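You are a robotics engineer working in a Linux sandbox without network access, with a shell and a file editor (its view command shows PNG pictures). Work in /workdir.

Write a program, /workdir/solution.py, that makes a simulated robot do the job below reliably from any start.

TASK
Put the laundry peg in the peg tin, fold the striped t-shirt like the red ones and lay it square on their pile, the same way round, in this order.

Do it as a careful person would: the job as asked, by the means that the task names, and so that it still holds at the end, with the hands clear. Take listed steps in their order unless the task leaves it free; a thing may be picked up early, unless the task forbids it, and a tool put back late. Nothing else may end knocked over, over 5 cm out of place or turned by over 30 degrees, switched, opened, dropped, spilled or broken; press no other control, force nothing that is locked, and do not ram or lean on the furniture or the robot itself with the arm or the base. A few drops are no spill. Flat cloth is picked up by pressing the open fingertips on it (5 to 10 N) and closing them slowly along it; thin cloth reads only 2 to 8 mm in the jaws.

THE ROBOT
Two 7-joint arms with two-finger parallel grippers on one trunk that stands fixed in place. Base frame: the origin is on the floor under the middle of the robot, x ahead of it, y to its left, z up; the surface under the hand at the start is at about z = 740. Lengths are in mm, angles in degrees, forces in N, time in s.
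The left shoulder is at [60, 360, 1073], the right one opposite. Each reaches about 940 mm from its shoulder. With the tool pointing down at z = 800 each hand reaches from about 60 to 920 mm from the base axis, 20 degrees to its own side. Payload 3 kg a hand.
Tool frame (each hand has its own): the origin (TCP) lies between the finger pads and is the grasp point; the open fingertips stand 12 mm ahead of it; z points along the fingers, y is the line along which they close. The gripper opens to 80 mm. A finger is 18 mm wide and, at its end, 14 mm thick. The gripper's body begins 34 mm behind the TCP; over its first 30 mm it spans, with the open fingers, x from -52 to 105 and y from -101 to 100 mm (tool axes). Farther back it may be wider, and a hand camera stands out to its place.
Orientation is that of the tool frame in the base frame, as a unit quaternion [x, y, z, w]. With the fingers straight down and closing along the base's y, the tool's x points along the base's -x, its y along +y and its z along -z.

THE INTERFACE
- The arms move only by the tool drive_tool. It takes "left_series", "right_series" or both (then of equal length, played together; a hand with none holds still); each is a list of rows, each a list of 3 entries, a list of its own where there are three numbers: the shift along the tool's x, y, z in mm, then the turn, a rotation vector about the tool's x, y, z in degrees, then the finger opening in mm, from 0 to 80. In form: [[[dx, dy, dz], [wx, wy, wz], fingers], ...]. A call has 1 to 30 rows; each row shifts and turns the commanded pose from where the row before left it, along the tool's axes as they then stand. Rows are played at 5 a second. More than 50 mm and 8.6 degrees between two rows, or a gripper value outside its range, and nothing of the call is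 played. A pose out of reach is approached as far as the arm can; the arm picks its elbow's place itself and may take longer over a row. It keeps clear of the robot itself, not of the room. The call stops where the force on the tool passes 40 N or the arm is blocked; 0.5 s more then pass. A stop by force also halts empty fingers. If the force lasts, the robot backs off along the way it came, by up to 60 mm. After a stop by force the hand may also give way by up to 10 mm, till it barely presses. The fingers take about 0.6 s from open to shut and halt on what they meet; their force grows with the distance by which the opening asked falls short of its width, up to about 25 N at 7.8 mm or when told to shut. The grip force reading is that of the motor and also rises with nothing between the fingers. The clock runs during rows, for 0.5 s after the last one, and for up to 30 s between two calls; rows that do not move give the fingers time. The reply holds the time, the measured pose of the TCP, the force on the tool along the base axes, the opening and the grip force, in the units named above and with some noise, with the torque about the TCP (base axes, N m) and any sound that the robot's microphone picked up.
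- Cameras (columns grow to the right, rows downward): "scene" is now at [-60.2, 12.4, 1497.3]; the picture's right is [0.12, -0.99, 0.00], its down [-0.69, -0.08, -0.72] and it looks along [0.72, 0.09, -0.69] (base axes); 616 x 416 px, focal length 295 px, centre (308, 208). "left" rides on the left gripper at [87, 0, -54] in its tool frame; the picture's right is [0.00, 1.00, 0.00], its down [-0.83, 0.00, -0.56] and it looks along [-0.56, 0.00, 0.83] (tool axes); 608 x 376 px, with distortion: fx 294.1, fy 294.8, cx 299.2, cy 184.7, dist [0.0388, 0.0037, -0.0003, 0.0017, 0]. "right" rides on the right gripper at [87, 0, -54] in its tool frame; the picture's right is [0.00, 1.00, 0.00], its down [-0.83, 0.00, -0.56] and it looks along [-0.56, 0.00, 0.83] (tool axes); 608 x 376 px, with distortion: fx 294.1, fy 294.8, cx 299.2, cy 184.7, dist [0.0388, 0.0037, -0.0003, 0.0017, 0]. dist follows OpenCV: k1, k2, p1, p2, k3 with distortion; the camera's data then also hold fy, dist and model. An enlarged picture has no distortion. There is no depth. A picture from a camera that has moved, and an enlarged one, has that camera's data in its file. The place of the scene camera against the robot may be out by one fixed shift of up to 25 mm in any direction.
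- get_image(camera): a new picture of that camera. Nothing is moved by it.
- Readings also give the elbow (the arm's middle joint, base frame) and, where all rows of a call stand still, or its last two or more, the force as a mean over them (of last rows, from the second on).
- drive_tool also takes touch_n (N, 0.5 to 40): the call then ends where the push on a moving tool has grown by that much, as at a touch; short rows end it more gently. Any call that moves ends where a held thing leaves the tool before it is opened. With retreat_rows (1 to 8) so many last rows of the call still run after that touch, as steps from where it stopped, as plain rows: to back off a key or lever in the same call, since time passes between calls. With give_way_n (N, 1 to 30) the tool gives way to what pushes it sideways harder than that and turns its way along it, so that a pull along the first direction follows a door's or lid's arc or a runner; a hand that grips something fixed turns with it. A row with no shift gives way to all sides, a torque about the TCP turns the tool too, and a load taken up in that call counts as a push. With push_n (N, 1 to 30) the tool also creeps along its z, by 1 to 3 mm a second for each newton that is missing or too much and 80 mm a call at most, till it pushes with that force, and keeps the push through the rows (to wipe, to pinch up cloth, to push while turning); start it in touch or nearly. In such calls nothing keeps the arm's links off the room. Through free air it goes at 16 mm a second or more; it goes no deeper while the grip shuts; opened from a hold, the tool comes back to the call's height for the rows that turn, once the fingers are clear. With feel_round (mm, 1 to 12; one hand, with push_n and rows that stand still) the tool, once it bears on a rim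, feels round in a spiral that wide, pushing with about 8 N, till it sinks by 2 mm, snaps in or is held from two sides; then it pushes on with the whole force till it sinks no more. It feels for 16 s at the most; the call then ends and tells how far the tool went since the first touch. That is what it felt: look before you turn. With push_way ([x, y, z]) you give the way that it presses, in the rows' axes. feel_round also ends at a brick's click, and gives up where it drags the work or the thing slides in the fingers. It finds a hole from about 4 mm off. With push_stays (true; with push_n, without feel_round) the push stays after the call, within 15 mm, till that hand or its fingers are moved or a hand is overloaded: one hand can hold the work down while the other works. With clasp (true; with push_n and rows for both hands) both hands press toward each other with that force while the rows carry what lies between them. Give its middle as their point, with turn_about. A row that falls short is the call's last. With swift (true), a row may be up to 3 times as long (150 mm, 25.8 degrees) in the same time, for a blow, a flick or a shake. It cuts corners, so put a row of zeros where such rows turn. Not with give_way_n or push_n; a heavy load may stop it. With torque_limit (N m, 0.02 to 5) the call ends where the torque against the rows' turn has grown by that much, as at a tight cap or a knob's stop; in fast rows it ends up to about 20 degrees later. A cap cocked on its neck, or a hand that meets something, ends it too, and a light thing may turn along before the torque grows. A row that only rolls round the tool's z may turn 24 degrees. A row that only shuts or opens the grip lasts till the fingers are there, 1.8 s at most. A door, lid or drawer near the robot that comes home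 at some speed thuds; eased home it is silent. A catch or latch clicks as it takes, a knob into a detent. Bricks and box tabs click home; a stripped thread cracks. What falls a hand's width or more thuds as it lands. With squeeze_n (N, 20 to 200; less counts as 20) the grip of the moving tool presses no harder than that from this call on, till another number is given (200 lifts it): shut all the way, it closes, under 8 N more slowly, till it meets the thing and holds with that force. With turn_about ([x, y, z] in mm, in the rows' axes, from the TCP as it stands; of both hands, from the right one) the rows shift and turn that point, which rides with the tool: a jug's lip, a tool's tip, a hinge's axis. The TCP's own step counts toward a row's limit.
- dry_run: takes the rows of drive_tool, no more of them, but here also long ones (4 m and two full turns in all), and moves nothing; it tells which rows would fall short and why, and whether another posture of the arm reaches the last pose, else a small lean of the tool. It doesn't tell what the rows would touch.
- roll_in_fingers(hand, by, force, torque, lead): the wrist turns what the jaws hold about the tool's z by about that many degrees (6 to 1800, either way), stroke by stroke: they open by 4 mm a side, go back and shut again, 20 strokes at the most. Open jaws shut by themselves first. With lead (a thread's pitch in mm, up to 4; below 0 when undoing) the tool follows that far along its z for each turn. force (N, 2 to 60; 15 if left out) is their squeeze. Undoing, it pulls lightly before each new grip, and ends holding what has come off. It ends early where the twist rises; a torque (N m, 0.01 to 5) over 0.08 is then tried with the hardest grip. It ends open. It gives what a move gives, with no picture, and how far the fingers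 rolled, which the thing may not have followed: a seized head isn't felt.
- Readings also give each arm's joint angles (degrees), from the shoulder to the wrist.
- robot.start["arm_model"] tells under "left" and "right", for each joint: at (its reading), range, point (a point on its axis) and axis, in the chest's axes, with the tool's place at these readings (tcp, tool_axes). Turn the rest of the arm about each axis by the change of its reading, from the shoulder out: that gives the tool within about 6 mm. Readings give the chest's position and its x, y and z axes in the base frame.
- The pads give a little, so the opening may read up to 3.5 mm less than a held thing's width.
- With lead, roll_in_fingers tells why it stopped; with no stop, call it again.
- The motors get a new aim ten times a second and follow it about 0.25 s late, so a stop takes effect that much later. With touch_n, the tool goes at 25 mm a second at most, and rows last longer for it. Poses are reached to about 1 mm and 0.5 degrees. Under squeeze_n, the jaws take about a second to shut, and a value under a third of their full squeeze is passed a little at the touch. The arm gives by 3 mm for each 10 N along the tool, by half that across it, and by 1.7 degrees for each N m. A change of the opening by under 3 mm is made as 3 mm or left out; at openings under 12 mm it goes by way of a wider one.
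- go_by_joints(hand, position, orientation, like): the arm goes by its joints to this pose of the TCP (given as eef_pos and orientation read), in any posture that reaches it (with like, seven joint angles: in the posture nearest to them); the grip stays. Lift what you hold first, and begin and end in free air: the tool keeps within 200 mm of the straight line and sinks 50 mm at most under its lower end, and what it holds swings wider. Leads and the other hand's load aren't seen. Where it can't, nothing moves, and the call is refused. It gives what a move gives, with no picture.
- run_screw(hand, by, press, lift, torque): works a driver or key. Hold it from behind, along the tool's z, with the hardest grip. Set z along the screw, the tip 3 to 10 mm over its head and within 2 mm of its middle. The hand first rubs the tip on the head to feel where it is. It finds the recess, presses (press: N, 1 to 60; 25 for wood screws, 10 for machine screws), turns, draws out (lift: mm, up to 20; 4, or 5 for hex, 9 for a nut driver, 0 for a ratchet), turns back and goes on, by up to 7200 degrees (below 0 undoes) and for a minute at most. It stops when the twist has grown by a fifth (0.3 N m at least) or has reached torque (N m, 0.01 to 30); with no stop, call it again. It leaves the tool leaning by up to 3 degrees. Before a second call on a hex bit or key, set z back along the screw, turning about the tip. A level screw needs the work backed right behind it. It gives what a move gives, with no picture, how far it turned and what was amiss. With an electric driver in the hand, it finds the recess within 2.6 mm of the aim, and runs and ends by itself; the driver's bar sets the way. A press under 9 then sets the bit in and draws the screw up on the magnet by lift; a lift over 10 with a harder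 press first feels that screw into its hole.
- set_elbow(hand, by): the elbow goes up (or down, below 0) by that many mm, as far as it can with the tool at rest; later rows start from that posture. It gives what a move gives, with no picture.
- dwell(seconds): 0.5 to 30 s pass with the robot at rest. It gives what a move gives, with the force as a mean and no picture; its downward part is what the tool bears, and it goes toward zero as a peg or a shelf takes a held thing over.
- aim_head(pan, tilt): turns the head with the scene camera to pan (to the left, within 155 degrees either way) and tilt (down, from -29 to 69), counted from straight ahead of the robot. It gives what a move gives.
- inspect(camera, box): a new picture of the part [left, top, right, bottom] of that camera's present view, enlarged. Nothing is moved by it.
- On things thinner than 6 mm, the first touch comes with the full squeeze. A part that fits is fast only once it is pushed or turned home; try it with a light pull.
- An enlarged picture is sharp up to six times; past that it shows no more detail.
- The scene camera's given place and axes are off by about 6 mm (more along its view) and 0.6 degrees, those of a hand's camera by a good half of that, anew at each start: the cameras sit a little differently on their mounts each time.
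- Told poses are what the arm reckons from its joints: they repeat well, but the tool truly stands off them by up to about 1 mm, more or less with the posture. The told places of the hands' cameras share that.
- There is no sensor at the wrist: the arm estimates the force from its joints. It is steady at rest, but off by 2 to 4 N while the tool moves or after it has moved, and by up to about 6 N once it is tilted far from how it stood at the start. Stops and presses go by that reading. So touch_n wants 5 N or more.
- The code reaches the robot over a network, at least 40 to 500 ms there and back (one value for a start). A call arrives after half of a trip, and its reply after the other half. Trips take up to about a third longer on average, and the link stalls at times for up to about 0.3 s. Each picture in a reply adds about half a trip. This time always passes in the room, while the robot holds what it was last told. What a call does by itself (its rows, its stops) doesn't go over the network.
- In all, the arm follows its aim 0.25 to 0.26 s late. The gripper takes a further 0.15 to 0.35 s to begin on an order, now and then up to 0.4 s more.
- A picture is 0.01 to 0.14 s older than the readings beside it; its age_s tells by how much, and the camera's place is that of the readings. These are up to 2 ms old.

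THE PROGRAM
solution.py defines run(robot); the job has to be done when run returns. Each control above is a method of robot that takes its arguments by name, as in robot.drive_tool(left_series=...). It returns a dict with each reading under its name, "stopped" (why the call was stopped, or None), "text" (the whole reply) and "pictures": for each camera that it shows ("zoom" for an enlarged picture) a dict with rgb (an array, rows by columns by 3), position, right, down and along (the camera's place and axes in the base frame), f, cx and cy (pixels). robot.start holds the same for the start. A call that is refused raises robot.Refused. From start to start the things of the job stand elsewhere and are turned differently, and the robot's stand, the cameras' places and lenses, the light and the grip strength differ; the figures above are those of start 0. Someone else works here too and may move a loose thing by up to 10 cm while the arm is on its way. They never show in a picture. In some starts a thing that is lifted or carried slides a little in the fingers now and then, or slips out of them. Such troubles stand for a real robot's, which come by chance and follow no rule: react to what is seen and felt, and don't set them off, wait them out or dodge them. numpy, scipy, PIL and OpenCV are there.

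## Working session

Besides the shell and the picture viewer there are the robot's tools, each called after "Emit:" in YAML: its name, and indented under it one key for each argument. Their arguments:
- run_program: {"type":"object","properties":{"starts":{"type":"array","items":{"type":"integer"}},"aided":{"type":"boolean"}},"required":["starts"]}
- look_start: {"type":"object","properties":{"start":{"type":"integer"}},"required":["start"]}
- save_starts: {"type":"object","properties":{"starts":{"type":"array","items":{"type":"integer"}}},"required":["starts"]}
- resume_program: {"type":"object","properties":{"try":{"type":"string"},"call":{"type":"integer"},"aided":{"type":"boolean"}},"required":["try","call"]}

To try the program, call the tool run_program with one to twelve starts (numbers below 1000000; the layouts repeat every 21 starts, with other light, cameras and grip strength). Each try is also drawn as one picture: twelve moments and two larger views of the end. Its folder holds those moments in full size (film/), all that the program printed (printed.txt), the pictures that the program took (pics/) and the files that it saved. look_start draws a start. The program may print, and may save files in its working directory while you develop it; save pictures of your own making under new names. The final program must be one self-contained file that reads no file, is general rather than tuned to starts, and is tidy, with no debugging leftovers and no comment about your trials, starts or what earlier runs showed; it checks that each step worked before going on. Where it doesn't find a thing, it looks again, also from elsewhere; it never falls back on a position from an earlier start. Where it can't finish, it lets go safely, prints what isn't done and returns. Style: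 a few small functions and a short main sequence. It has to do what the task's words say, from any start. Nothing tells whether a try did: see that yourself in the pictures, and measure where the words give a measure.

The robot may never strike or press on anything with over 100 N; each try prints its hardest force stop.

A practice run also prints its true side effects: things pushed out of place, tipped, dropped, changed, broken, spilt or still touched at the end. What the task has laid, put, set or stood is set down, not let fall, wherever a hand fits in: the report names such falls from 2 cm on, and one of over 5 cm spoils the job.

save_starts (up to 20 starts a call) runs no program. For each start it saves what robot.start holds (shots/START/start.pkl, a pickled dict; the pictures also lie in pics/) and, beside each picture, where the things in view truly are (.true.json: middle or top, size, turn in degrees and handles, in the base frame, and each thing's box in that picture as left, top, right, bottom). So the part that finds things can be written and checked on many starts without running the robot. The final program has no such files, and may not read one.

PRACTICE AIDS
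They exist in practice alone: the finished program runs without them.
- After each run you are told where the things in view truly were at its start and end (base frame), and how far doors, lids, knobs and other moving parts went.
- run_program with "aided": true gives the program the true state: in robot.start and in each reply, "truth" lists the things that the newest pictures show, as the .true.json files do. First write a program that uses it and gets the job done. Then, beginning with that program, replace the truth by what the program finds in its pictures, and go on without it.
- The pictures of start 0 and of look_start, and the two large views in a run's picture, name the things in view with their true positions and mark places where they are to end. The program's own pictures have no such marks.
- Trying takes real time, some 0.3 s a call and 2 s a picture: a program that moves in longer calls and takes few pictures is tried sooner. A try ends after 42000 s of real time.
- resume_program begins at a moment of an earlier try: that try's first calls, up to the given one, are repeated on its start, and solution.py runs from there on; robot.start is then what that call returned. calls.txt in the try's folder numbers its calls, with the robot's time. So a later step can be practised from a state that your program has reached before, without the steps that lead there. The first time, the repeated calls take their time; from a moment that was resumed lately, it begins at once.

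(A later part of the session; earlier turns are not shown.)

```bash
cd /workdir; cat dev/story.py; python dev/story.py runs/019_* | cut -c1-220 | head -300
```

```text
import sys,re
for path in sys.argv[1:]:
    print('=====',path)
    t='0'; started=False; v=''; w=''
    for line in open(path+'/log.txt'):
        s=line.strip()
        m=re.match(r'#(\d+) t([\d.]+)',s)
        if m: t=f'#{m[1]}/{float(m[2]):.0f}'; w=' '.join(a+'/'+b for a,b in re.findall(r' w([\d.]+) g(\d+)',s))
        if s.startswith('view'): v=s.split()[1][:3]
        if s.startswith('> pinch_corner'): started=True
        if not started: continue
        s=re.sub(r'\.00','',s).replace(', ',',')
        if s.startswith('< hang_taut'): print(' ',t,v,s[17:-1].replace('front False','b').replace('front True','F').replace('span ','').replace('mis ','').replace('depth ','d'),w)
        elif s.startswith('> regrip'): print(' ',t,'regrip keep',s.split(')')[-1].split('[')[0])
        elif s.startswith('> lay_across'): print(' ',t,'LAY',s.split()[-1])
        elif re.match('> (take_far|fold_in_half|lay_on_pile|draw_corner|let_go)',s): print(' ',t,s[2:].replace('. ','')[:30])
        elif re.match('< (fit_far_half|near_fold|outline_of|pinch_corner|overhang|stray)',s): print(' ',t,v,s[2:])
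        elif s.startswith('< pinch_far_side'): print(' ',t,'pinched',w)
        elif s.startswith('!') and 'fold_sides' not in s: print(' ',t,'!!!!',s[3:70],w)
===== runs/019_start21
  #29/57 v09 pinch_corner (left,[740.9,200.0])
  #29/57 take_far_corner left
  #38/87 v11 447 0.11 [[227,352],[-218,298]] d334 F 4.0/4 4.1/5
  #38/87 regrip keep  left 
  #48/119 v13 559 0.38 [[221,346],[-166,-6]] d278 b 3.8/4 2.5/3
  #48/119 regrip keep  right 
  #58/150 v15 332 0.31 [[159,316],[148,-6]] d390 F 3.2/2 2.5/3
  #58/150 LAY False
  #64/165 v16 fit_far_half (Lie([614.3,-155.9],86.3),0.64)
  #64/165 v16 near_fold ([101.9,118.6],14.10)
  #68/172 pinched 2.0/20
  #70/177 v17 324 0.15 [[211,306],[166,-6]] d446 b 2.0/20 3.1/20
  #70/177 LAY True
  #76/191 v18 fit_far_half (Lie([608.6,-191.4],85.7),1)
  #76/191 v18 near_fold ([93.9,120.4],5.63)
  #79/197 !!!! pinch_far_side it slipped out of the fingers 0.0/2 2.5/21
  #80/199 take_far_corner right
  #89/233 v20 506 0.21 [[108,375],[-166,20]] d250 b 3.2/3 2.3/20
  #91/235 take_far_corner right
  #100/268 v22 496 0.20 [[67,405],[-166,0]] d278 b 4.1/5 2.3/20
  #100/268 regrip keep  right 
  #110/293 v24 317 0.26 [[98,359],[-228,348]] d432 b 4.0/20 2.3/20
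  #110/293 regrip keep  right 
  #120/324 v26 435 0.39 [[165,93],[-128,400]] d306 b 3.2/4 2.3/20
  #120/324 regrip keep  left 
===== runs/019_start22
  #53/76 v15 pinch_corner (right,[674.0,48.6])
  #53/76 take_far_corner right
  #62/107 v17 425 0.39 [[253,310],[-140,221]] d278 F 4.8/11 2.4/44
  #62/107 regrip keep  left 
  #72/137 v19 366 0.23 [[178,378],[154,12]] d376 F 4.7/10 4.6/10
  #72/137 LAY False
  #78/150 v20 fit_far_half (Lie([595.1,-252.1],82.2),0.46)
  #78/150 v20 near_fold ([84.7,59.2],62.45)
  #81/156 !!!! pinch_far_side it slipped out of the fingers 0.0/32 2.3/44
  #82/157 take_far_corner right
  #90/179 v22 479 0.25 [[6,421],[-166,8]] d320 b 1.9/44 2.2/44
  #90/179 regrip keep  right 
  #100/210 v24 549 0.34 [[205,341],[-166,-6]] d278 b 4.1/11 2.2/44
  #100/210 regrip keep  right 
  #109/230 v26 392 0.24 [[169,335],[148,-6]] d404 b 1.9/44 2.2/44
  #109/230 LAY False
  #115/245 v27 fit_far_half (Lie([579.6,-166.8],78.4),0.87)
  #115/245 v27 near_fold ([27.1,124.0],12.48)
  #118/251 !!!! pinch_far_side it slipped out of the fingers 0.0/6 2.0/44
  #119/252 take_far_corner right
  #128/280 v29 515 0.31 [[79,423],[-166,30]] d278 b 1.9/44 2.0/44
  #128/280 regrip keep  right 
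  #137/298 v31 288 0.23 [[131,0],[-166,12]] d432 b 2.9/44 2.0/44
  #137/298 regrip keep  left 
  #147/329 v33 512 0.25 [[149,-6],[-222,324]] d306 b 2.9/44 3.8/12
  #147/329 regrip keep  left 
===== runs/019_start23
  #54/95 v15 pinch_corner (right,[687.4,50.1])
  #54/95 take_far_corner right
  #62/116 v17 415 0.31 [[247,328],[-146,183]] d264 b 4.5/25 1.9/25
  #62/116 regrip keep  left 
  #72/148 v19 352 0.31 [[205,365],[130,12]] d432 F 4.5/25 4.2/4
  #72/148 LAY False
  #78/163 v20 fit_far_half (Lie([593.7,-224.9],86.7),0.74)
  #78/163 v20 near_fold ([98.8,20.3],30.28)
  #82/171 pinched 3.8/25
  #84/177 v21 360 0.17 [[199,365],[149,18]] d418 b 1.9/20 3.8/25
  #84/177 LAY True
  #90/191 v22 fit_far_half (Lie([609.6,-212.3],87.0),0.84)
  #90/191 v22 near_fold ([98.2,109.6],4.15)
  #93/197 pinched 2.2/20 2.2/14
  #95/204 v23 377 0.20 [[227,352],[160,6]] d404 F 2.2/20 2.2/13
  #95/204 LAY False
  #101/219 v24 fit_far_half (Lie([595.5,-229.1],92.3),0.57)
  #101/219 v24 near_fold ([80.0,65.7],1.63)
  #105/231 pinched 1.3/25 3.8/4
  #107/238 v25 377 0.19 [[205,359],[155,-6]] d432 b 1.3/25 2.6/25
  #107/238 LAY True
  #113/254 v26 fit_far_half (Lie([613.5,-214.2],89.2),0.68)
  #113/254 v26 near_fold ([100.0,96.9],3.56)
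  #117/266 pinched 2.9/5
  #119/273 v27 367 0.18 [[199,365],[149,6]] d446 F 2.2/17 2.6/4
  #119/273 LAY True
  #125/288 v28 fit_far_half (Lie([616.6,-240.1],95.3),0.64)
  #125/288 v28 near_fold ([94.6,57.7],1.25)
  #128/294 pinched 2.2/16 3.8/23
  #130/300 v29 352 0.15 [[197,327],[149,0]] d446 b 2.2/16 3.8/23
  #130/300 LAY True
  #136/313 v30 fit_far_half (Lie([591.7,-262.4],92.7),0.46)
  #136/313 v30 near_fold ([75.9,57.7],3.15)
  #140/321 pinched 2.2/25
  #142/328 v31 368 0.19 [[227,352],[160,12]] d432 F 2.2/25 3.5/24
  #142/328 LAY False
===== runs/019_start24
  #28/36 v09 pinch_corner (right,[659.8,163.6])
  #28/36 take_far_corner right
  #36/59 v11 435 0.35 [[235,288],[-159,114]] d250 b 4.3/5 1.6/30
  #36/59 regrip keep  left 
  #45/77 v13 449 0.30 [[119,366],[-147,89]] d250 b 4.3/5 2.5/30
  #45/77 regrip keep  left 
  #54/98 v15 380 0.29 [[235,346],[119,-6]] d446 F 4.0/5 3.7/5
  #54/98 LAY False
  #60/112 v16 fit_far_half (Lie([582.7,-177.0],86.1),0.38)
  #60/112 v16 near_fold ([87.9,40.5],48.80)
  #63/118 pinched 1.9/13 3.7/22
  #65/124 v17 372 0.20 [[193,359],[118,-6]] d446 b 1.9/13 3.7/22
  #65/124 LAY True
  #71/137 v18 fit_far_half (Lie([582.6,-180.3],80.2),0.45)
  #71/137 v18 near_fold ([80.0,110.7],8.70)
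  #74/142 pinched 1.2/1 2.5/30
  #75/145 !!!! hang_taut it slipped out of the fingers 0.9/0 2.5/30
  #76/147 take_far_corner right
  #84/171 v20 496 0.22 [[137,390],[-160,20]] d250 b 4.0/4 2.5/30
  #86/173 take_far_corner right
  #94/198 v22 521 0.34 [[205,359],[-148,-6]] d278 b 4.7/3 2.5/30
  #94/198 regrip keep  right 
  #103/219 !!!! hang_taut it slipped out of the fingers 0.0/24 2.5/31
  #104/221 take_far_corner right
  #112/245 v25 529 0.38 [[199,359],[-142,-6]] d264 b 1.9/30 2.5/30
  #112/245 regrip keep  right 
  #121/268 v27 403 0.30 [[166,348],[93,-6]] d376 F 2.2/11 2.5/30
  #121/268 LAY False
  #127/281 v28 fit_far_half (Lie([524.1,-120.3],70.8),0.40)
  #127/281 v28 near_fold ([14.2,159.1],11.57)
  #130/287 pinched 2.2/11 2.5/30
  #132/294 v29 382 0.21 [[221,334],[160,-6]] d446 b 1.9/12 2.5/30
  #132/294 LAY True
  #138/307 v30 fit_far_half (Lie([582.6,-188.2],87.2),0.67)
  #138/307 v30 near_fold ([68.0,87.6],3.53)
  #141/313 pinched 2.5/30 3.1/13
  #143/319 v31 380 0.22 [[209,346],[130,-6]] d446 F 2.5/30 3.1/13
  #143/319 LAY True
  #149/332 v32 fit_far_half (Lie([566.0,-197.7],84.7),0.53)
  #149/332 v32 near_fold ([49.4,93.7],1.38)
  #152/338 pinched 2.2/30 2.2/18
===== runs/019_start25
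  #42/59 v12 pinch_corner (right,[657.6,149.0])
  #42/59 take_far_corner right
  #50/79 v14 437 0.32 [[253,316],[-147,139]] d250 b 2.4/26 2.1/26
  #50/79 regrip keep  right 
  #59/98 v16 373 0.65 [[143,290],[-141,152]] d306 b 2.2/26 2.1/26
  #61/101 take_far_corner right
  #70/131 v18 443 0.33 [[253,340],[-147,157]] d250 b 4.0/6 1.9/26
  #70/131 regrip keep  left 
  #79/150 v20 392 0.24 [[241,346],[143,6]] d404 F 4.0/6 4.0/26
  #79/150 LAY False
  #85/164 v21 fit_far_half (Lie([564.8,-197.0],84.0),0.97)
  #85/164 v21 near_fold ([39.2,49.1],2.89)
  #89/172 pinched 1.9/26
  #91/177 v22 373 0.16 [[184,378],[149,0]] d446 b 1.9/26 2.5/26
  #91/177 LAY True
  #97/189 v23 fit_far_half (Lie([619.6,-180.2],85.1),1)
  #97/189 v23 near_fold ([92.4,119.6],3.67)
  #100/194 pinched 1.8/22 3.1/26
  #102/199 v24 374 0.16 [[205,365],[155,-6]] d432 F 1.8/21 3.1/26
  #102/199 LAY True
  #108/212 v25 fit_far_half (Lie([613.9,-210.2],87.5),0.77)
  #108/212 v25 near_fold ([82.2,101.1],1.63)
  #111/217 !!!! pinch_far_side it slipped out of the fingers 0.0/5 2.2/26
  #112/220 take_far_corner right
  #121/250 !!!! hang_taut stopped in row 7 (left hand): the held thing left the too 0.0/20 2.2/26
  #122/252 take_far_corner right
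  #131/280 v28 477 0.20 [[160,372],[-160,32]] d278 b 4.3/8 2.2/26
  #133/282 take_far_corner right
  #141/301 v30 490 0.31 [[187,353],[-148,27]] d264 b 4.3/26 2.2/26
  #141/301 regrip keep  right 
  #151/327 v32 369 0.21 [[203,352],[125,0]] d446 b 3.8/26 2.2/25
  #151/327 LAY False
  #157/340 v33 fit_far_half (Lie([610.0,-169.7],83.6),0.93)
  #157/340 v33 near_fold ([78.9,120.5],11.60)
===== runs/019_start28
  #42/54 !!!! pinch_corner it slipped out of the fingers 0.0/34
  #48/65 v13 pinch_corner (right,[667.0,90.8])
  #48/65 take_far_corner right
  #56/89 v15 364 0.31 [[172,372],[-98,157]] d264 b 4.7/8 1.9/44
  #56/89 regrip keep  left 
  #65/108 v17 396 0.35 [[104,365],[166,30]] d320 F 4.7/8 3.4/44
  #65/108 LAY False
  #71/120 v18 fit_far_half (Lie([545.1,-209.2],88.9),0.24)
  #71/120 v18 near_fold ([-1.9,39.1],4.62)
  #74/124 pinched 1.9/29 2.2/44
  #76/129 v19 316 0.16 [[190,296],[136,-6]] d432 b 1.6/29 2.2/44
  #76/129 LAY True
  #82/142 v20 fit_far_half (Lie([637.4,-221.0],89.4),0.80)
  #82/142 v20 near_fold ([110.6,123.6],9.86)
  #85/147 pinched 2.5/18 2.2/44
  #87/153 v21 385 0.21 [[199,359],[143,6]] d432 F 2.5/18 2.2/44
  #87/153 LAY True
  #93/165 v22 fit_far_half (Lie([611.2,-193.8],86.3),0.64)
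  #93/165 v22 near_fold ([86.9,121.2],3.73)
  #96/170 pinched 2.5/21 2.2/44
  #98/175 v23 371 0.18 [[166,372],[118,6]] d446 b 2.2/22 2.2/44
  #98/175 LAY True
  #104/189 v24 fit_far_half (Lie([610.3,-189.5],86.0),0.80)
  #104/189 v24 near_fold ([87.9,108.9],3.27)
  #107/194 !!!! pinch_far_side it slipped out of the fingers 4.7/0 2.2/44
  #108/200 take_far_corner right
  #116/221 v26 517 0.33 [[66,414],[-130,12]] d250 b 2.2/44 2.2/44
  #116/221 regrip keep  right 
  #125/242 v28 302 0.30 [[131,6],[-160,39]] d418 b 2.5/44 2.2/44
  #125/242 regrip keep  left 
  #134/265 v30 509 0.20 [[155,6],[-193,341]] d278 b 2.5/45 4.7/7
  #134/265 regrip keep  left 
  #143/282 v32 364 0.19 [[119,-6],[175,341]] d390 F 2.5/44 1.9/44
  #143/282 LAY False
  #149/295 v33 fit_far_half (Lie([615.1,168.8],-85.5),0.92)
  #149/295 v33 near_fold ([104.0,105.0],5.79)
  #152/300 pinched 2.2/44 1.9/17
  #154/305 v34 384 0.17 [[166,6],[215,346]] d432 b 2.2/44 1.9/17
  #154/305 LAY True
  #160/317 v35 fit_far_half (Lie([605.8,178.3],-84.6),1)
  #160/317 v35 near_fold ([76.3,110.7],4.46)
  #163/322 pinched 1.9/44 2.2/15
  #165/327 v36 366 0.20 [[160,30],[205,353]] d446 F 1.9/44 2.2/14
  #165/327 LAY True
===== runs/019_start30
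  #42/61 v12 pinch_corner (right,[652.7,19.1])
  #42/61 take_far_corner right
  #50/80 v14 374 0.28 [[223,273],[-141,170]] d250 F 4.8/37 2.5/37
  #50/80 regrip keep  left 
  #57/92 !!!! regrip it slipped out of the fingers 0.0/26
  #58/93 take_far_corner left
  #67/121 v17 470 0.76 [[187,329],[-147,102]] d152 b 4.8/37 3.0/37
  #69/124 take_far_corner right
  #78/154 v19 510 0.61 [[217,346],[-147,101]] d152 b 4.5/7 3.0/37
  #80/156 take_far_corner right
  #89/185 v21 520 0.28 [[178,366],[-166,8]] d264 b 4.0/13 3.0/37
  #91/188 take_far_corner left
  #100/218 v23 520 0.29 [[178,372],[-166,2]] d278 b 4.0/12 3.5/7
  #100/218 regrip keep  right 
  #109/234 v25 381 0.16 [[178,378],[154,0]] d418 b 2.0/37 3.5/6
  #109/234 LAY False
  #115/247 v26 fit_far_half (Lie([607.2,-185.5],82.9),0.83)
  #115/247 v26 near_fold ([71.7,112.2],3.89)
  #118/252 pinched 2.0/38 3.2/36
  #120/258 v27 368 0.15 [[221,352],[154,0]] d432 F 2.0/37 3.2/37
  #120/258 LAY True
  #126/270 v28 fit_far_half (Lie([630.1,-259.1],86.5),0.85)
  #126/270 v28 near_fold ([100.2,122.1],4.80)
  #129/275 pinched 2.8/38 2.0/37
  #131/281 v29 359 0.14 [[187,365],[160,6]] d446 b 2.8/37 2.0/37
  #131/281 LAY True
  #137/293 v30 fit_far_half (Lie([635.7,-210.9],90.0),1)
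  #137/293 v30 near_fold ([96.8,104.9],4.74)
  #140/298 pinched 2.2/21 2.0/36
  #142/303 v31 374 0.20 [[205,365],[160,0]] d446 F 2.0/21 2.0/37
  #142/303 LAY True
  #148/316 v32 fit_far_half (Lie([632.6,-231.0],88.9),0.98)
  #148/316 v32 near_fold ([92.9,106.2],4.31)
  #151/321 pinched 2.0/19 2.0/37
  #153/326 fold_in_half 88.89
  #154/328 v33 outline_of ([633.7,-11.7],422,208,90)
  #161/345 lay_on_pile False
  #162/348 v34 outline_of ([636.1,76.3],242,216,90)
  #174/374 v36 outline_of ([787.4,-463.8],284.26,203.65,45)
  #174/374 v36 overhang 92.84
  #174/374 v36 stray_corner (80.17,[-85.0,-18.6],[-78.5,-98.5])
  #174/374 draw_corner ([757.9,-487.3],22
  #178/381 !!!! draw_corner it slipped out of the fingers 0.0/29
  #178/381 !!!! lay_on_pile it slipped out of the fingers 0.0/29
  #178/381 let_go .
===== runs/019_start31
  #28/50 v09 pinch_corner (right,[682.1,70.9])
  #28/50 take_far_corner right
  #37/82 v11 324 0.24 [[119,6],[-164,177]] d362 F 3.6/5 1.5/28
  #37/82 regrip keep  left 
  #47/112 v13 474 0.27 [[131,-6],[-204,330]] d306 F 2.9/3 4.8/18
  #47/112 regrip keep  left 
  #57/145 !!!! hang_taut stopped in row 6 (left hand): the held thing left the too 0.0/22 4.2/7
  #58/147 take_far_corner right
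  #67/176 v16 531 0.34 [[137,12],[-234,348]] d292 b 3.4/28 4.0/7
  #67/176 regrip keep  left 
  #74/193 !!!! regrip it slipped out of the fingers 0.0/23
  #75/195 take_far_corner left
  #84/224 v19 483 0.47 [[137,0],[-237,305]] d334 b 3.4/28 3.6/28
  #86/227 take_far_corner left
  #95/262 v21 523 0.30 [[125,0],[-255,335]] d320 b 3.4/28 4.2/8
  #95/262 regrip keep  left 
  #105/292 v23 359 0.24 [[118,18],[184,366]] d432 F 3.4/28 2.3/28
  #105/292 LAY False
  #111/308 v24 fit_far_half (Lie([607.7,136.4],-80.5),0.86)
  #111/308 v24 near_fold ([84.7,127.3],16.67)
  #114/314 !!!! pinch_far_side it slipped out of the fingers 2.3/28 0.0/21
  #115/316 take_far_corner left
  #123/339 v26 462 0.36 [[154,62],[-170,386]] d306 b 2.1/28 2.1/28
  #125/342 take_far_corner right
===== runs/019_start32
  #42/56 v12 pinch_corner (right,[616.4,87.0])
  #42/56 take_far_corner right
  #50/79 v14 360 0.38 [[126,361],[-98,145]] d250 b 4.7/3 2.3/18
  #50/79 regrip keep  left 
  #54/87 !!!! regrip the striped t-shirt is not in view 79.6/0
  #54/87 let_go .
  #64/108 v16 pinch_corner (right,[671.1,31.3])
  #64/108 take_far_corner right
  #65/109 !!!! take_far_corner stopped in row 4 (right hand): the held thing left  79.7/0 0.0/11
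  #71/123 v17 pinch_corner (right,[668.4,38.7])
  #71/123 take_far_corner right
  #79/144 v19 348 0.42 [[86,156],[-169,297]] d180 b 4.8/28 4.0/27
  #79/144 regrip keep  right 
  #88/161 v21 310 0.49 [[18,67],[28,371]] d250 b 2.1/28 4.0/27
  #90/163 take_far_corner left
  #98/185 v23 536 0.26 [[149,-6],[-236,338]] d306 b 1.8/28 3.2/28
```

```bash
cd /workdir; cat dev/mont.py; python dev/mont.py m1 3 600 runs/019_start30/v32_fold_sides.png runs/019_start30/v33_fold_in_half.png runs/019_start30/v34_lay_on_pile.png runs/019_start30/v35_find_pile.png runs/019_start30/v35z_peek170.png runs/019_start30/v36_find_laid.png; python dev/story.py runs/019_start3[4-7] | cut -c1-200
```

```text
import sys,cv2,numpy as np,os
def mont(files,out,cols=3,w=616,h=416,labels=None):
    ims=[]
    for i,f in enumerate(files):
        im=cv2.imread(f) if isinstance(f,str) else f.copy()
        s=min(w/im.shape[1],h/im.shape[0]); im=cv2.resize(im,None,fx=s,fy=s,interpolation=cv2.INTER_CUBIC if s>1 else cv2.INTER_AREA)
        c=np.zeros((h,w,3),np.uint8); c[:im.shape[0],:im.shape[1]]=im[:h,:w]
        lab=labels[i] if labels else (os.path.basename(f)[:-4] if isinstance(f,str) else '')
        cv2.putText(c,lab,(5,18),0,0.55,(0,0,255),2); ims.append(c)
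    while len(ims)%cols: ims.append(np.zeros((h,w,3),np.uint8))
    cv2.imwrite(out,np.vstack([np.hstack(ims[i:i+cols]) for i in range(0,len(ims),cols)]))
if __name__=='__main__':
    mont(sys.argv[4:],'/workdir/pics/'+sys.argv[1]+'.png',int(sys.argv[2]),int(sys.argv[3]),int(int(sys.argv[3])*0.675))
===== runs/019_start34
  #42/57 v12 pinch_corner (left,[720.5,150.5])
  #42/57 take_far_corner left
  #51/85 v14 393 0.34 [[162,379],[-218,276]] d362 b 2.4/37 4.7/10
  #51/85 regrip keep  left 
  #60/104 v16 548 0.32 [[215,334],[-166,2]] d264 b 2.4/37 1.9/37
  #60/104 regrip keep  right 
  #70/127 v18 374 0.29 [[179,327],[154,12]] d376 F 2.2/36 1.9/37
  #70/127 LAY False
  #76/139 v19 fit_far_half (Lie([590.4,-150.7],86.9),0.43)
  #76/139 v19 near_fold ([70.7,81.8],7.36)
  #79/145 pinched 2.3/16 2.2/37
  #81/151 v20 388 0.20 [[209,352],[160,-6]] d446 b 2.2/15 2.2/37
  #81/151 LAY True
  #87/163 v21 fit_far_half (Lie([607.0,-163.9],85.7),0.74)
  #87/163 v21 near_fold ([77.7,112.5],4.18)
  #90/168 pinched 2.0/37 2.2/35
  #92/174 v22 369 0.23 [[181,359],[142,-6]] d446 F 2.0/37 2.2/35
  #92/174 LAY True
  #98/186 v23 fit_far_half (Lie([613.4,-178.3],86.6),0.57)
  #98/186 v23 near_fold ([92.4,106.8],4.25)
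  #101/191 pinched 2.4/14 2.5/37
  #103/196 v24 361 0.19 [[221,322],[166,6]] d446 b 2.4/14 2.5/37
  #103/196 LAY True
  #109/209 v25 fit_far_half (Lie([608.4,-177.3],86.6),0.85)
  #109/209 v25 near_fold ([84.2,99.4],3.05)
  #112/213 pinched 1.9/35 2.5/37
  #114/219 v26 383 0.17 [[184,360],[166,-6]] d446 F 1.9/35 2.4/37
  #114/219 LAY True
  #120/232 v27 fit_far_half (Lie([624.4,-186.2],93.3),0.67)
  #120/232 v27 near_fold ([102.3,75.6],2.55)
  #123/238 pinched 2.5/19 2.2/37
  #125/243 v28 370 0.20 [[203,340],[160,12]] d432 b 2.4/19 2.2/37
  #125/243 LAY True
  #131/255 v29 fit_far_half (Lie([620.3,-172.0],89.5),0.58)
  #131/255 v29 near_fold ([97.3,91.9],2.98)
  #134/260 pinched 2.2/37 2.5/37
  #136/266 v30 381 0.17 [[193,353],[166,-6]] d432 F 2.2/37 2.5/37
  #136/266 LAY True
  #142/278 v31 fit_far_half (Lie([626.0,-197.3],96.0),0.70)
  #142/278 v31 near_fold ([100.2,55.7],3.77)
  #146/290 pinched 3.4/5
  #148/295 v32 360 0.17 [[187,329],[166,0]] d446 b 2.2/37 2.3/37
  #148/295 LAY True
  #154/308 v33 fit_far_half (Lie([620.9,-191.2],95.7),0.66)
  #154/308 v33 near_fold ([98.0,60.3],4.50)
  #157/313 pinched 3.2/18 2.2/37
  #159/318 v34 369 0.18 [[203,321],[166,-6]] d446 F 2.8/37 2.2/37
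  #159/318 LAY True
  #165/331 v35 fit_far_half (Lie([616.3,-181.7],90.5),0.70)
  #165/331 v35 near_fold ([90.1,88.1],2.65)
  #168/337 pinched 2.2/37 2.9/37
  #168/337 let_go .
===== runs/019_start36
  #42/63 v12 pinch_corner (right,[661.0,9.5])
  #42/63 take_far_corner right
  #50/86 v14 503 0.29 [[218,303],[-255,335]] d306 b 4.2/6 1.2/38
  #50/86 regrip keep  right 
  #59/108 v16 390 0.30 [[149,-6],[227,352]] d418 F 1.8/39 1.2/39
  #59/108 LAY False
  #61/112 !!!! lay_across stopped in row 15 (right hand): the held thing left the  1.8/39 0.0/30
  #62/114 take_far_corner left
  #70/140 v18 517 0.28 [[160,0],[-128,388]] d250 b 1.8/39 3.9/7
  #70/140 regrip keep  left 
  #79/158 v20 387 0.20 [[166,6],[156,391]] d404 b 1.8/39 2.1/39
  #79/158 LAY False
  #85/171 v21 fit_far_half (Lie([623.6,134.8],-84.7),0.84)
  #85/171 v21 near_fold ([101.3,119.1],6.14)
  #88/176 !!!! pinch_far_side it slipped out of the fingers 2.1/39 0.0/5
  #89/178 take_far_corner left
  #97/200 v23 521 0.24 [[166,24],[-105,384]] d236 b 2.1/39 3.0/39
  #97/200 regrip keep  left 
  #106/222 v25 324 0.19 [[166,0],[-166,0]] d432 F 2.1/39 3.3/5
  #106/222 regrip keep  right 
  #115/248 v27 534 0.32 [[167,321],[-166,-6]] d250 b 4.2/9 2.4/39
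  #115/248 regrip keep  right 
  #124/270 v29 391 0.21 [[143,384],[143,-6]] d418 b 4.5/8 2.4/39
  #124/270 LAY False
  #130/283 v30 fit_far_half (Lie([608.6,-166.2],84.3),1)
  #130/283 v30 near_fold ([63.6,126.6],10.56)
  #133/289 pinched 2.1/16 2.1/39
  #135/294 v31 375 0.16 [[205,365],[154,0]] d432 F 2.1/16 2.1/39
  #135/294 LAY True
  #141/307 v32 fit_far_half (Lie([613.9,-202.6],87.9),0.78)
  #141/307 v32 near_fold ([79.7,90.6],5.54)
  #144/313 pinched 2.1/39 2.4/39
  #146/318 fold_in_half 87.89
  #147/320 v33 outline_of ([631.1,14.0],419.41,195.64,89.67)
  #152/331 !!!! pinch_right_end it slipped out of the fingers 0.6/39 0.0/30
  #152/331 !!!! fold_in_half it slipped out of the fingers 0.6/39 0.0/30
  #152/331 let_go .
  #159/345 v34 pinch_corner (right,[550.3,207.4])
  #159/345 take_far_corner right
  #167/369 v36 463 0.30 [[166,18],[-107,347]] d250 b 4.5/9 3.6/39
  #169/371 take_far_corner left
===== runs/019_start37
  #28/45 v09 pinch_corner (right,[641.7,129.3])
  #28/45 take_far_corner right
  #36/67 v11 333 0.35 [[129,181],[-165,164]] d236 F 4.1/42 1.5/42
  #36/67 regrip keep  right 
  #46/99 v13 436 0.35 [[253,310],[-128,214]] d250 b 3.9/12 1.5/42
  #46/99 regrip keep  left 
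  #56/127 v15 370 0.20 [[162,379],[130,12]] d362 F 4.1/12 2.7/42
  #56/127 LAY False
  #62/142 v16 fit_far_half (Lie([609.2,-200.3],85.9),0.79)
  #62/142 v16 near_fold ([78.1,106.5],33.09)
  #65/149 !!!! pinch_far_side it slipped out of the fingers 0.0/32 2.4/42
  #66/151 take_far_corner right
  #75/185 v18 506 0.35 [[154,366],[-160,61]] d194 b 6.1/13 2.4/43
  #77/188 take_far_corner left
  #86/221 v20 516 0.34 [[160,378],[-154,57]] d208 b 6.0/13 3.2/9
  #88/223 take_far_corner left
  #97/252 v22 509 0.32 [[138,373],[-154,45]] d194 b 4.8/42 3.1/42
  #99/255 take_far_corner right
  #108/289 v24 532 0.28 [[119,378],[-154,12]] d208 b 3.9/12 3.1/42
  #108/289 regrip keep  right 
  #117/310 v26 398 0.66 [[35,343],[-11,-6]] d292 b 1.9/42 3.1/42
  #119/312 take_far_corner left
  #127/334 v28 527 0.39 [[181,353],[-105,-6]] d264 b 1.9/42 2.6/42
  #127/334 regrip keep  right 
```

View /workdir/pics/m1.png

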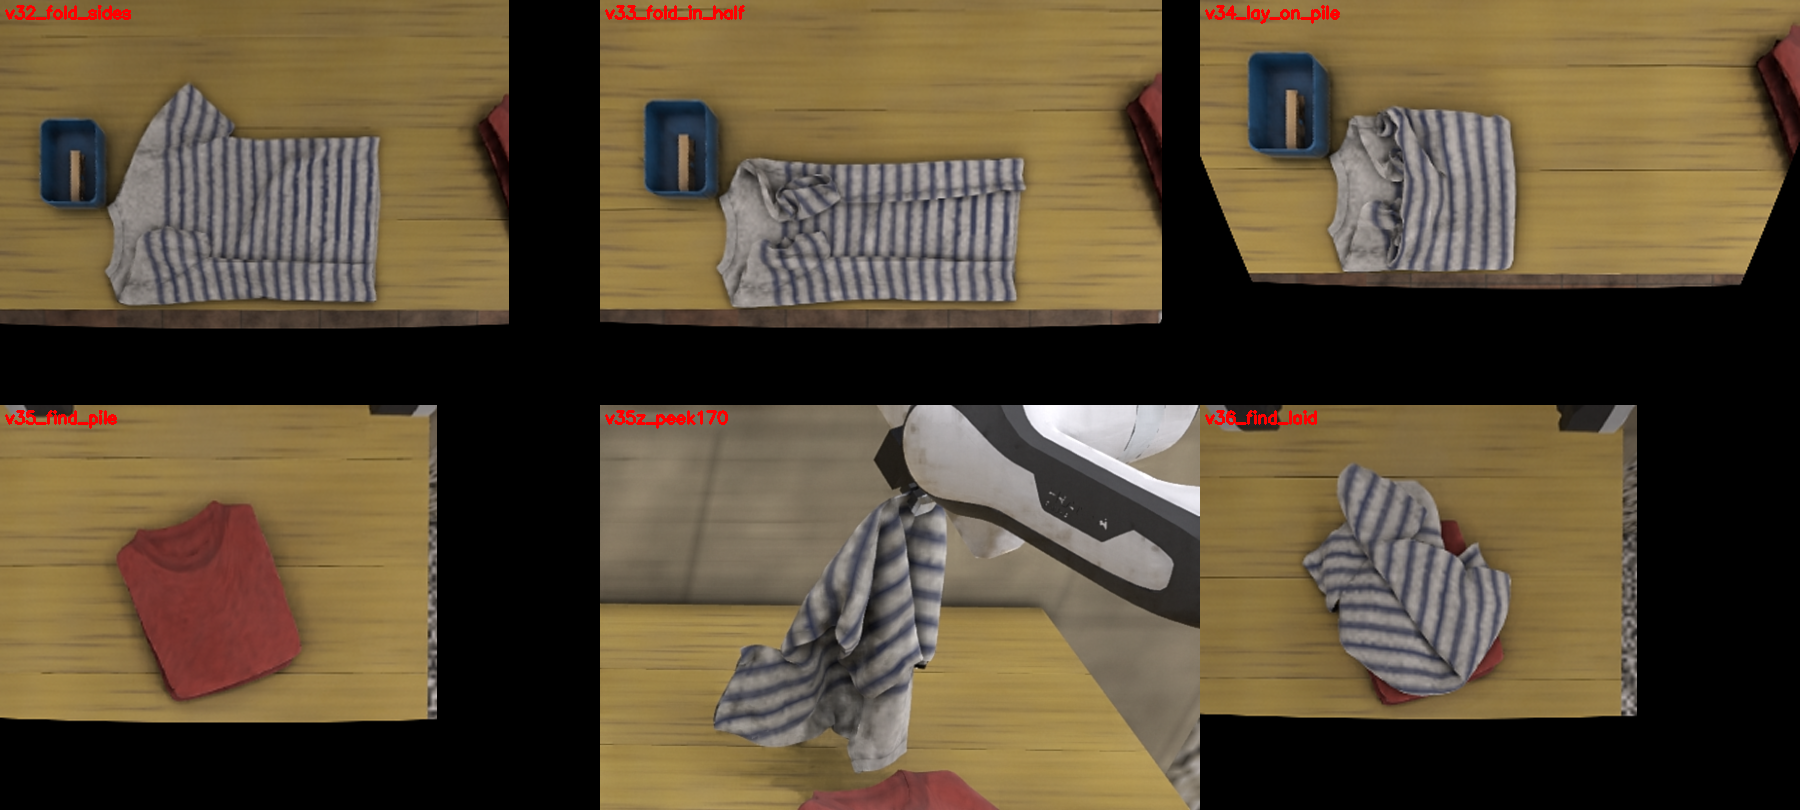

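```bash
cd /workdir; ls shots | sort -n | tr '\n' ' '; ls shots/0 shots/0/pics; python - <<'E'
import json,glob,numpy as np
def way(a): return np.array([np.cos(np.radians(a)),np.sin(np.radians(a))])
for n in range(21):
    fs=glob.glob(f'shots/{n}/**/*scene*.true.json',recursive=True)
    if not fs: print(n,'none'); continue
    d=json.load(open(fs[0]))
    if n==0: print(json.dumps(d)[:3000])
    things=d if isinstance(d,list) else d.get('things',d)
    print(n,[(t['name'][:14],np.round(t.get('centre',[0]))[:2].tolist(),t.get('turn')) for t in things if 'red' in t['name'] or 'tin' in t['name']])
E
```

```text
0 1 2 3 4 5 6 7 8 9 10 11 12 13 14 15 16 17 18 19 20 21 22 23 shots/0:
pics
start.pkl

shots/0/pics:
000_left.json
000_left.png
000_left.true.json
000_right.json
000_right.png
000_right.true.json
000_scene.json
000_scene.png
000_scene.true.json
{"time_s": 0.0, "things": [{"name": "laundry peg", "centre": [622.0, -131.0, 748.0], "size": [80.0, 13.0, 17.0], "yaw": -34.0, "tilt": 0, "foot_top_z": [740.0, 757.0], "box": [367, 226, 383, 244]}, {"name": "tin", "top": [740.0, 400.0, 744.0], "size": [119.0, 79.0], "yaw": 0.0}, {"name": "striped t-shirt", "centre": [801.0, 102.0, 762.0], "corners": [[812.0, 7.0, 756.0], [904.0, 142.0, 750.0], [735.0, 213.0, 745.0], [692.0, 75.0, 755.0]], "top_z": 805.0, "own_corners": [[752.0, 74.0, 743.0], [804.0, 108.0, 742.0], [839.0, 43.0, 741.0], [747.0, 212.0, 742.0]], "lies_open": 0.22, "neck": [843.0, 141.0, 742.0], "box": [280, 176, 336, 217]}, {"name": "folded red t-shirt", "centre": [763.0, -341.0, 771.0], "size": [189.0, 229.0, 21.0], "yaw": -64.0, "tilt": 0, "foot_top_z": [761.0, 782.0], "box": [398, 184, 471, 232]}, {"name": "folded red t-shirt", "centre": [760.0, -341.0, 750.0], "size": [189.0, 229.0, 21.0], "yaw": -67.0, "tilt":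 0, "foot_top_z": [738.0, 762.0], "box": [396, 198, 468, 237]}, {"name": "peg tin", "centre": [740.0, 400.0, 757.0], "size": [125.0, 85.0, 35.0], "yaw": 0.0, "tilt": 0, "foot_top_z": [740.0, 775.0], "box": [215, 186, 246, 215]}]}
0 [('tin', [0], None), ('folded red t-s', [763.0, -341.0], None), ('folded red t-s', [760.0, -341.0], None), ('peg tin', [740.0, 400.0], None)]
1 [('tin', [0], None), ('peg tin', [740.0, 250.0], None), ('folded red t-s', [835.0, -435.0], None), ('folded red t-s', [834.0, -426.0], None)]
2 [('tin', [0], None), ('peg tin', [740.0, 250.0], None), ('folded red t-s', [773.0, -421.0], None), ('folded red t-s', [771.0, -413.0], None)]
3 [('tin', [0], None), ('peg tin', [740.0, 350.0], None)]
4 [('tin', [0], None), ('folded red t-s', [688.0, -373.0], None), ('folded red t-s', [686.0, -371.0], None), ('peg tin', [740.0, 350.0], None)]
5 [('tin', [0], None), ('peg tin', [790.0, 200.0], None), ('folded red t-s', [788.0, -536.0], None), ('folded red t-s', [788.0, -527.0], None)]
6 [('tin', [0], None), ('peg tin', [790.0, 400.0], None), ('folded red t-s', [754.0, -358.0], None), ('folded red t-s', [752.0, -356.0], None)]
7 [('tin', [0], None), ('peg tin', [740.0, 350.0], None), ('folded red t-s', [741.0, -358.0], None), ('folded red t-s', [741.0, -352.0], None)]
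8 [('tin', [0], None), ('peg tin', [740.0, 150.0], None)]
9 [('tin', [0], None), ('peg tin', [740.0, 250.0], None)]
10 [('tin', [0], None), ('peg tin', [740.0, 300.0], None)]
11 [('tin', [0], None), ('peg tin', [740.0, 350.0], None)]
12 [('tin', [0], None)]
13 [('tin', [0], None), ('peg tin', [740.0, 350.0], None), ('folded red t-s', [813.0, -328.0], None), ('folded red t-s', [812.0, -320.0], None)]
14 [('tin', [0], None), ('peg tin', [740.0, 350.0], None)]
15 [('tin', [0], None), ('folded red t-s', [798.0, -439.0], None), ('folded red t-s', [797.0, -430.0], None), ('peg tin', [740.0, 300.0], None)]
16 [('tin', [0], None), ('peg tin', [740.0, 350.0], None), ('folded red t-s', [777.0, -353.0], None), ('folded red t-s', [775.0, -344.0], None)]
17 [('tin', [0], None), ('peg tin', [740.0, 250.0], None), ('folded red t-s', [784.0, -502.0], None), ('folded red t-s', [782.0, -493.0], None)]
18 [('tin', [0], None), ('peg tin', [806.0, -240.0], None), ('folded red t-s', [430.0, -761.0], None), ('folded red t-s', [435.0, -753.0], None)]
19 [('tin', [0], None), ('folded red t-s', [712.0, -268.0], None), ('folded red t-s', [711.0, -266.0], None), ('peg tin', [740.0, 400.0], None)]
20 [('tin', [0], None), ('peg tin', [740.0, 250.0], None), ('folded red t-s', [725.0, -481.0], None), ('folded red t-s', [724.0, -475.0], None)]
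```

```bash
cd /workdir; ls runs | sed 's/_.*//' | uniq -c; ls pics | head -100; cat runs/019_start30/printed.txt; sed -n '/lay_on_pile/,$p' runs/019_start30/log.txt | cut -c1-260 | head -60
```

```text
      1 003
      1 004
      6 005
     12 006
      5 008
      5 009
     12 010
      1 011
     10 012
      3 013
     12 014
     12 015
      3 016
     12 017
     12 018
     12 019
a.png
diag.png
diaglaid.png
m.png
m0.png
m1.png
m2.png
tail1.png
taut.png
shirt: it slipped out of the fingers
TIME UP
sim time 390.4
> lay_on_pile . . False
  #162 t347.9 r7944 swift L[469,425,1019] F[0,-2,-1] w80.0 g0 q[-122,43,117,144,-41,65,-22] R[641,-24,1070] F[0,-2,-1] w79.8 g0 q[-16,56,77,73,-44,96,53] 
    truth (631.00,65.00,753.00) ((714.00,136.00,760.00),(580.00,113.00,763.00),(604.00,126.00,751.00),(665.00,116.00,757.00)) neck (632.00,198.00,742.00) open 0.34 top 788.00 {c:((529.00,-35.00,759.00),(724.00,-38.00,753.00),(723.00,178.00,749.00),(525.00,185.
    view v34_lay_on_pile
  < outline_of ([636.1, 76.3],242.00,216.00,90.00)
  > find_pile . . ([749.9, -497.3],238.71,208.26,20.67)
    #164 t350.2 r7950 swift L[470,426,1020] F[0,-2,-1] w80.0 g0 q[-122,43,117,144,-41,66,-22] R[740,-497,1072] F[-1,-2,-1] w79.8 g0 q[-46,58,74,60,-53,105,10] 
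      truth (631.00,65.00,753.00) ((714.00,136.00,760.00),(580.00,113.00,763.00),(604.00,126.00,751.00),(665.00,116.00,757.00)) neck (632.00,198.00,742.00) open 0.34 top 788.00 {c:((529.00,-35.00,759.00),(724.00,-38.00,753.00),(723.00,178.00,749.00),(525.00,18
      view v35_find_pile
    < find_box ([757.9, -487.3],223.02,181.32,20.70)
  < find_pile ([757.9, -487.3],223.02,181.32,20.70)
  > lift_folded . ([636.1, 76.3],242.00,216.00,90.00) 740.00 False
    #166 t353.5 r7958 swift R[636,-19,929] F[-1,0,0] w79.8 g0 q[-23,61,74,94,-61,74,62] 
    #167 t355.1 r7961 swift R[637,-40,786] F[0,0,1] w41.8 g0 q[-22,71,63,95,-71,63,64] 
    #168 t358.3 r8004 push_n R[636,-19,772] F[0,-2,0] w3.5 g37 q[-18,72,62,92,-71,62,65] 
    #169 t360.9 r8047 R[635,60,1030] F[0,-1,-2] w3.5 g38 q[-9,58,75,76,-55,85,61] 
  < lift_folded 0.00
  > lay_folded . ([757.9, -487.3],223.02,181.32,20.70) 242.00 0.00
    #170 t365.8 r8128 R[908,-431,1050] F[0,-1,-2] w3.5 g37 q[-39,74,83,56,-83,68,-92] 
      truth (919.00,-428.00,899.00) ((868.00,-432.00,861.00),(936.00,-487.00,850.00),(976.00,-448.00,783.00),(917.00,-321.00,786.00)) neck (872.00,-478.00,783.00) open 0.13 top 1052.00 {c:((901.00,-501.00,776.00),(999.00,-442.00,784.00),(922.00,-308.00,811.00)
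    #172 t369.9 r8200 R[664,-523,812] F[1,-1,1] w3.5 g37 q[-76,79,76,104,-83,74,-85] 
    #173 t371.9 r8236 R[631,-536,902] F[0,0,-1] w21.5 g0 q[-84,73,85,111,-75,79,-87] 
  > find_laid . . ([757.9, -487.3],223.02,181.32,20.70)
    #174 t374.2 r8247 swift L[470,425,1020] F[0,-1,0] w80.0 g0 q[-122,43,118,145,-42,65,-21] R[747,-487,1070] F[0,-1,0] w80.0 g0 q[-44,59,74,58,-53,105,10] 
      truth (785.00,-471.00,793.00) ((776.00,-447.00,783.00),(847.00,-565.00,766.00),(905.00,-423.00,803.00),(838.00,-333.00,746.00)) neck (881.00,-468.00,764.00) open 0.33 top 825.00 {c:((795.00,-611.00,757.00),(920.00,-484.00,776.00),(829.00,-326.00,743.00),
      view v36_find_laid
    < outline_of ([787.4, -463.8],284.26,203.65,45.00)
  < find_laid (([787.4, -463.8],284.26,203.65,45.00),[..])
  < overhang 92.84
  < stray_corner (80.17,[-85.0, -18.6],[-78.5, -98.5])
  > draw_corner . ([757.9, -487.3],223.02,181.32,20.70) [-85.0, -18.6] [-78.5, -98.5]
    #176 t376.7 r8253 swift R[710,-415,972] F[0,-1,0] w80.0 g0 q[-64,66,84,96,-66,82,-36] 
    #177 t378.1 r8259 swift R[693,-406,828] F[0,-1,0] w35.8 g0 q[-63,74,74,102,-76,71,-32] 
    #178 t381.1 r8313 push_n R[709,-414,811] F[0,0,0] w0.0 g29 q[-60,75,71,98,-76,70,-34] 
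    !  draw_corner it slipped out of the fingers
  !  lay_on_pile it slipped out of the fingers
> let_go . .
  #179 t382.8 r8337 L[470,425,1080] F[0,-1,-1] w80.0 g0 q[-123,46,124,139,-38,74,-22] R[709,-414,871] F[0,-1,0] w28.0 g0 q[-62,71,76,99,-72,74,-34] 
  #180 t384.4 r8340 swift L[470,426,1019] F[1,-2,-1] w80.0 g0 q[-122,43,117,144,-42,66,-22] R[471,-474,1021] F[1,-1,0] w79.8 g0 q[-114,64,110,140,-58,82,-17] 
> fold_sides . .
  > pinch_corner . .
    #181 t386.8 r8345 swift L[470,425,1020] F[0,-1,-2] w80.0 g0 q[-122,43,117,144,-42,66,-22] R[610,-25,1207] F[1,0,-1] w79.8 g0 q[-13,36,68,68,-29,100,48] 
      truth (786.00,-471.00,793.00) ((777.00,-448.00,783.00),(847.00,-565.00,765.00),(906.00,-424.00,802.00),(838.00,-333.00,745.00)) neck (881.00,-468.00,764.00) open 0.33 top 824.00 {c:((795.00,-611.00,757.00),(920.00,-485.00,776.00),(829.00,-326.00,742.00),
      view v37_pinch_corner
    #183 t387.9 r8349 swift L[470,426,1020] F[0,-2,-2] w80.0 g0 q[-122,43,117,144,-42,66,-21] 
    #184 t390.4 r8353 swift R[819,-352,817] F[1,-1,-2] w35.8 g0 q[-29,70,51,65,-53,66,-9] 
TIME UP
```

```bash
cd /workdir; python - <<'E'
import glob,pickle,re,numpy as np,json,os
def way(a): return np.array([np.cos(np.radians(a)),np.sin(np.radians(a))])
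res={}
for d in sorted(glob.glob('runs/*_start*')):
    n=int(d.split('start')[-1].split('_')[0])%21
    if n in res: continue
    for f in sorted(glob.glob(d+'/v*.pkl'))[:6]:
        try: tr=pickle.load(open(f,'rb'))[3]
        except Exception as e: continue
        r=[t for t in tr or [] if 'red' in t['name']]
        tin=[t for t in tr or [] if t['name']=='peg tin']
        if r: res[n]=(r[0]['centre'],r[0]['yaw']); break
for n in range(21):
    if n not in res:
        d=json.load(open(glob.glob(f'shots/{n}/pics/000_scene.true.json')[0]))['things']
        r=[t for t in d if 'red' in t['name']]
        if r: res[n]=(r[0]['centre'],r[0]['yaw'])
    if n not in res: print(n,'?'); continue
    c,y=res[n]; c=np.array(c[:2]); a=(y+90+90)%180-90
    f,l=way(a),way(a+90)
    L=np.array([60,360.]);R=np.array([60,-360.])
    cs={k:c+s*f*(114-20)+t*l*(94-20) for k,(s,t) in dict(nl=(-1,1),nr=(-1,-1),fl=(1,1),fr=(1,-1)).items()}
    print(n,c,round(a),'L:',{k:round(np.linalg.norm(v-L)) for k,v in cs.items()},'R:',{k:round(np.linalg.norm(v-R)) for k,v in cs.items()})
E
```

```text
0 [ 763. -341.] 26 L: {'nl': 894, 'nr': 1038, 'fl': 960, 'fr': 1095} R: {'nl': 588, 'nr': 657, 'fl': 766, 'fr': 820}
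1 [ 835. -435.] 12 L: {'nl': 998, 'nr': 1129, 'fl': 1104, 'fr': 1224} R: {'nl': 668, 'nr': 718, 'fl': 852, 'fr': 892}
2 [ 773. -421.] 16 L: {'nl': 951, 'nr': 1088, 'fl': 1040, 'fr': 1167} R: {'nl': 602, 'nr': 662, 'fl': 784, 'fr': 831}
3 [ 868. -380.] -31 L: {'nl': 990, 'nr': 1022, 'fl': 1177, 'fr': 1204} R: {'nl': 771, 'nr': 690, 'fl': 927, 'fr': 861}
4 [ 688. -373.] 0 L: {'nl': 848, 'nr': 968, 'fl': 978, 'fr': 1083} R: {'nl': 537, 'nr': 541, 'fl': 725, 'fr': 727}
5 [ 788. -536.] 9 L: {'nl': 1044, 'nr': 1177, 'fl': 1144, 'fr': 1266} R: {'nl': 635, 'nr': 698, 'fl': 814, 'fr': 865}
6 [ 754. -358.] -14 L: {'nl': 880, 'nr': 965, 'fl': 1045, 'fr': 1118} R: {'nl': 628, 'nr': 587, 'fl': 805, 'fr': 773}
7 [ 741. -358.] 6 L: {'nl': 874, 'nr': 998, 'fl': 995, 'fr': 1106} R: {'nl': 583, 'nr': 601, 'fl': 771, 'fr': 785}
8 [ 774. -601.] 34 L: {'nl': 1123, 'nr': 1271, 'fl': 1132, 'fr': 1279} R: {'nl': 638, 'nr': 765, 'fl': 761, 'fr': 870}
9 [ 759. -486.] 21 L: {'nl': 999, 'nr': 1143, 'fl': 1063, 'fr': 1199} R: {'nl': 592, 'nr': 678, 'fl': 761, 'fr': 829}
10 [ 842. -395.] -2 L: {'nl': 968, 'nr': 1073, 'fl': 1114, 'fr': 1206} R: {'nl': 692, 'nr': 694, 'fl': 879, 'fr': 881}
11 [ 759. -395.] -19 L: {'nl': 911, 'nr': 987, 'fl': 1082, 'fr': 1147} R: {'nl': 638, 'nr': 591, 'fl': 812, 'fr': 776}
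12 ?
13 [ 813. -328.] 16 L: {'nl': 909, 'nr': 1041, 'fl': 1013, 'fr': 1133} R: {'nl': 647, 'nr': 686, 'fl': 833, 'fr': 864}
14 [ 768. -380.] 1 L: {'nl': 906, 'nr': 1022, 'fl': 1040, 'fr': 1142} R: {'nl': 615, 'nr': 623, 'fl': 803, 'fr': 809}
15 [ 798. -439.] 12 L: {'nl': 977, 'nr': 1110, 'fl': 1079, 'fr': 1200} R: {'nl': 631, 'nr': 683, 'fl': 815, 'fr': 856}
16 [ 777. -353.] 14 L: {'nl': 900, 'nr': 1033, 'fl': 1004, 'fr': 1124} R: {'nl': 610, 'nr': 650, 'fl': 797, 'fr': 827}
17 [ 784. -502.] -28 L: {'nl': 1011, 'nr': 1071, 'fl': 1190, 'fr': 1241} R: {'nl': 677, 'nr': 628, 'fl': 850, 'fr': 812}
18 [ 430. -761.] -74 L: {'nl': 1092, 'nr': 1086, 'fl': 1279, 'fr': 1274} R: {'nl': 507, 'nr': 429, 'fl': 663, 'fr': 606}
19 [ 712. -268.] 1 L: {'nl': 787, 'nr': 899, 'fl': 927, 'fr': 1024} R: {'nl': 580, 'nr': 560, 'fl': 763, 'fr': 748}
20 [ 725. -481.] -20 L: {'nl': 953, 'nr': 1037, 'fl': 1119, 'fr': 1191} R: {'nl': 602, 'nr': 574, 'fl': 783, 'fr': 761}
```

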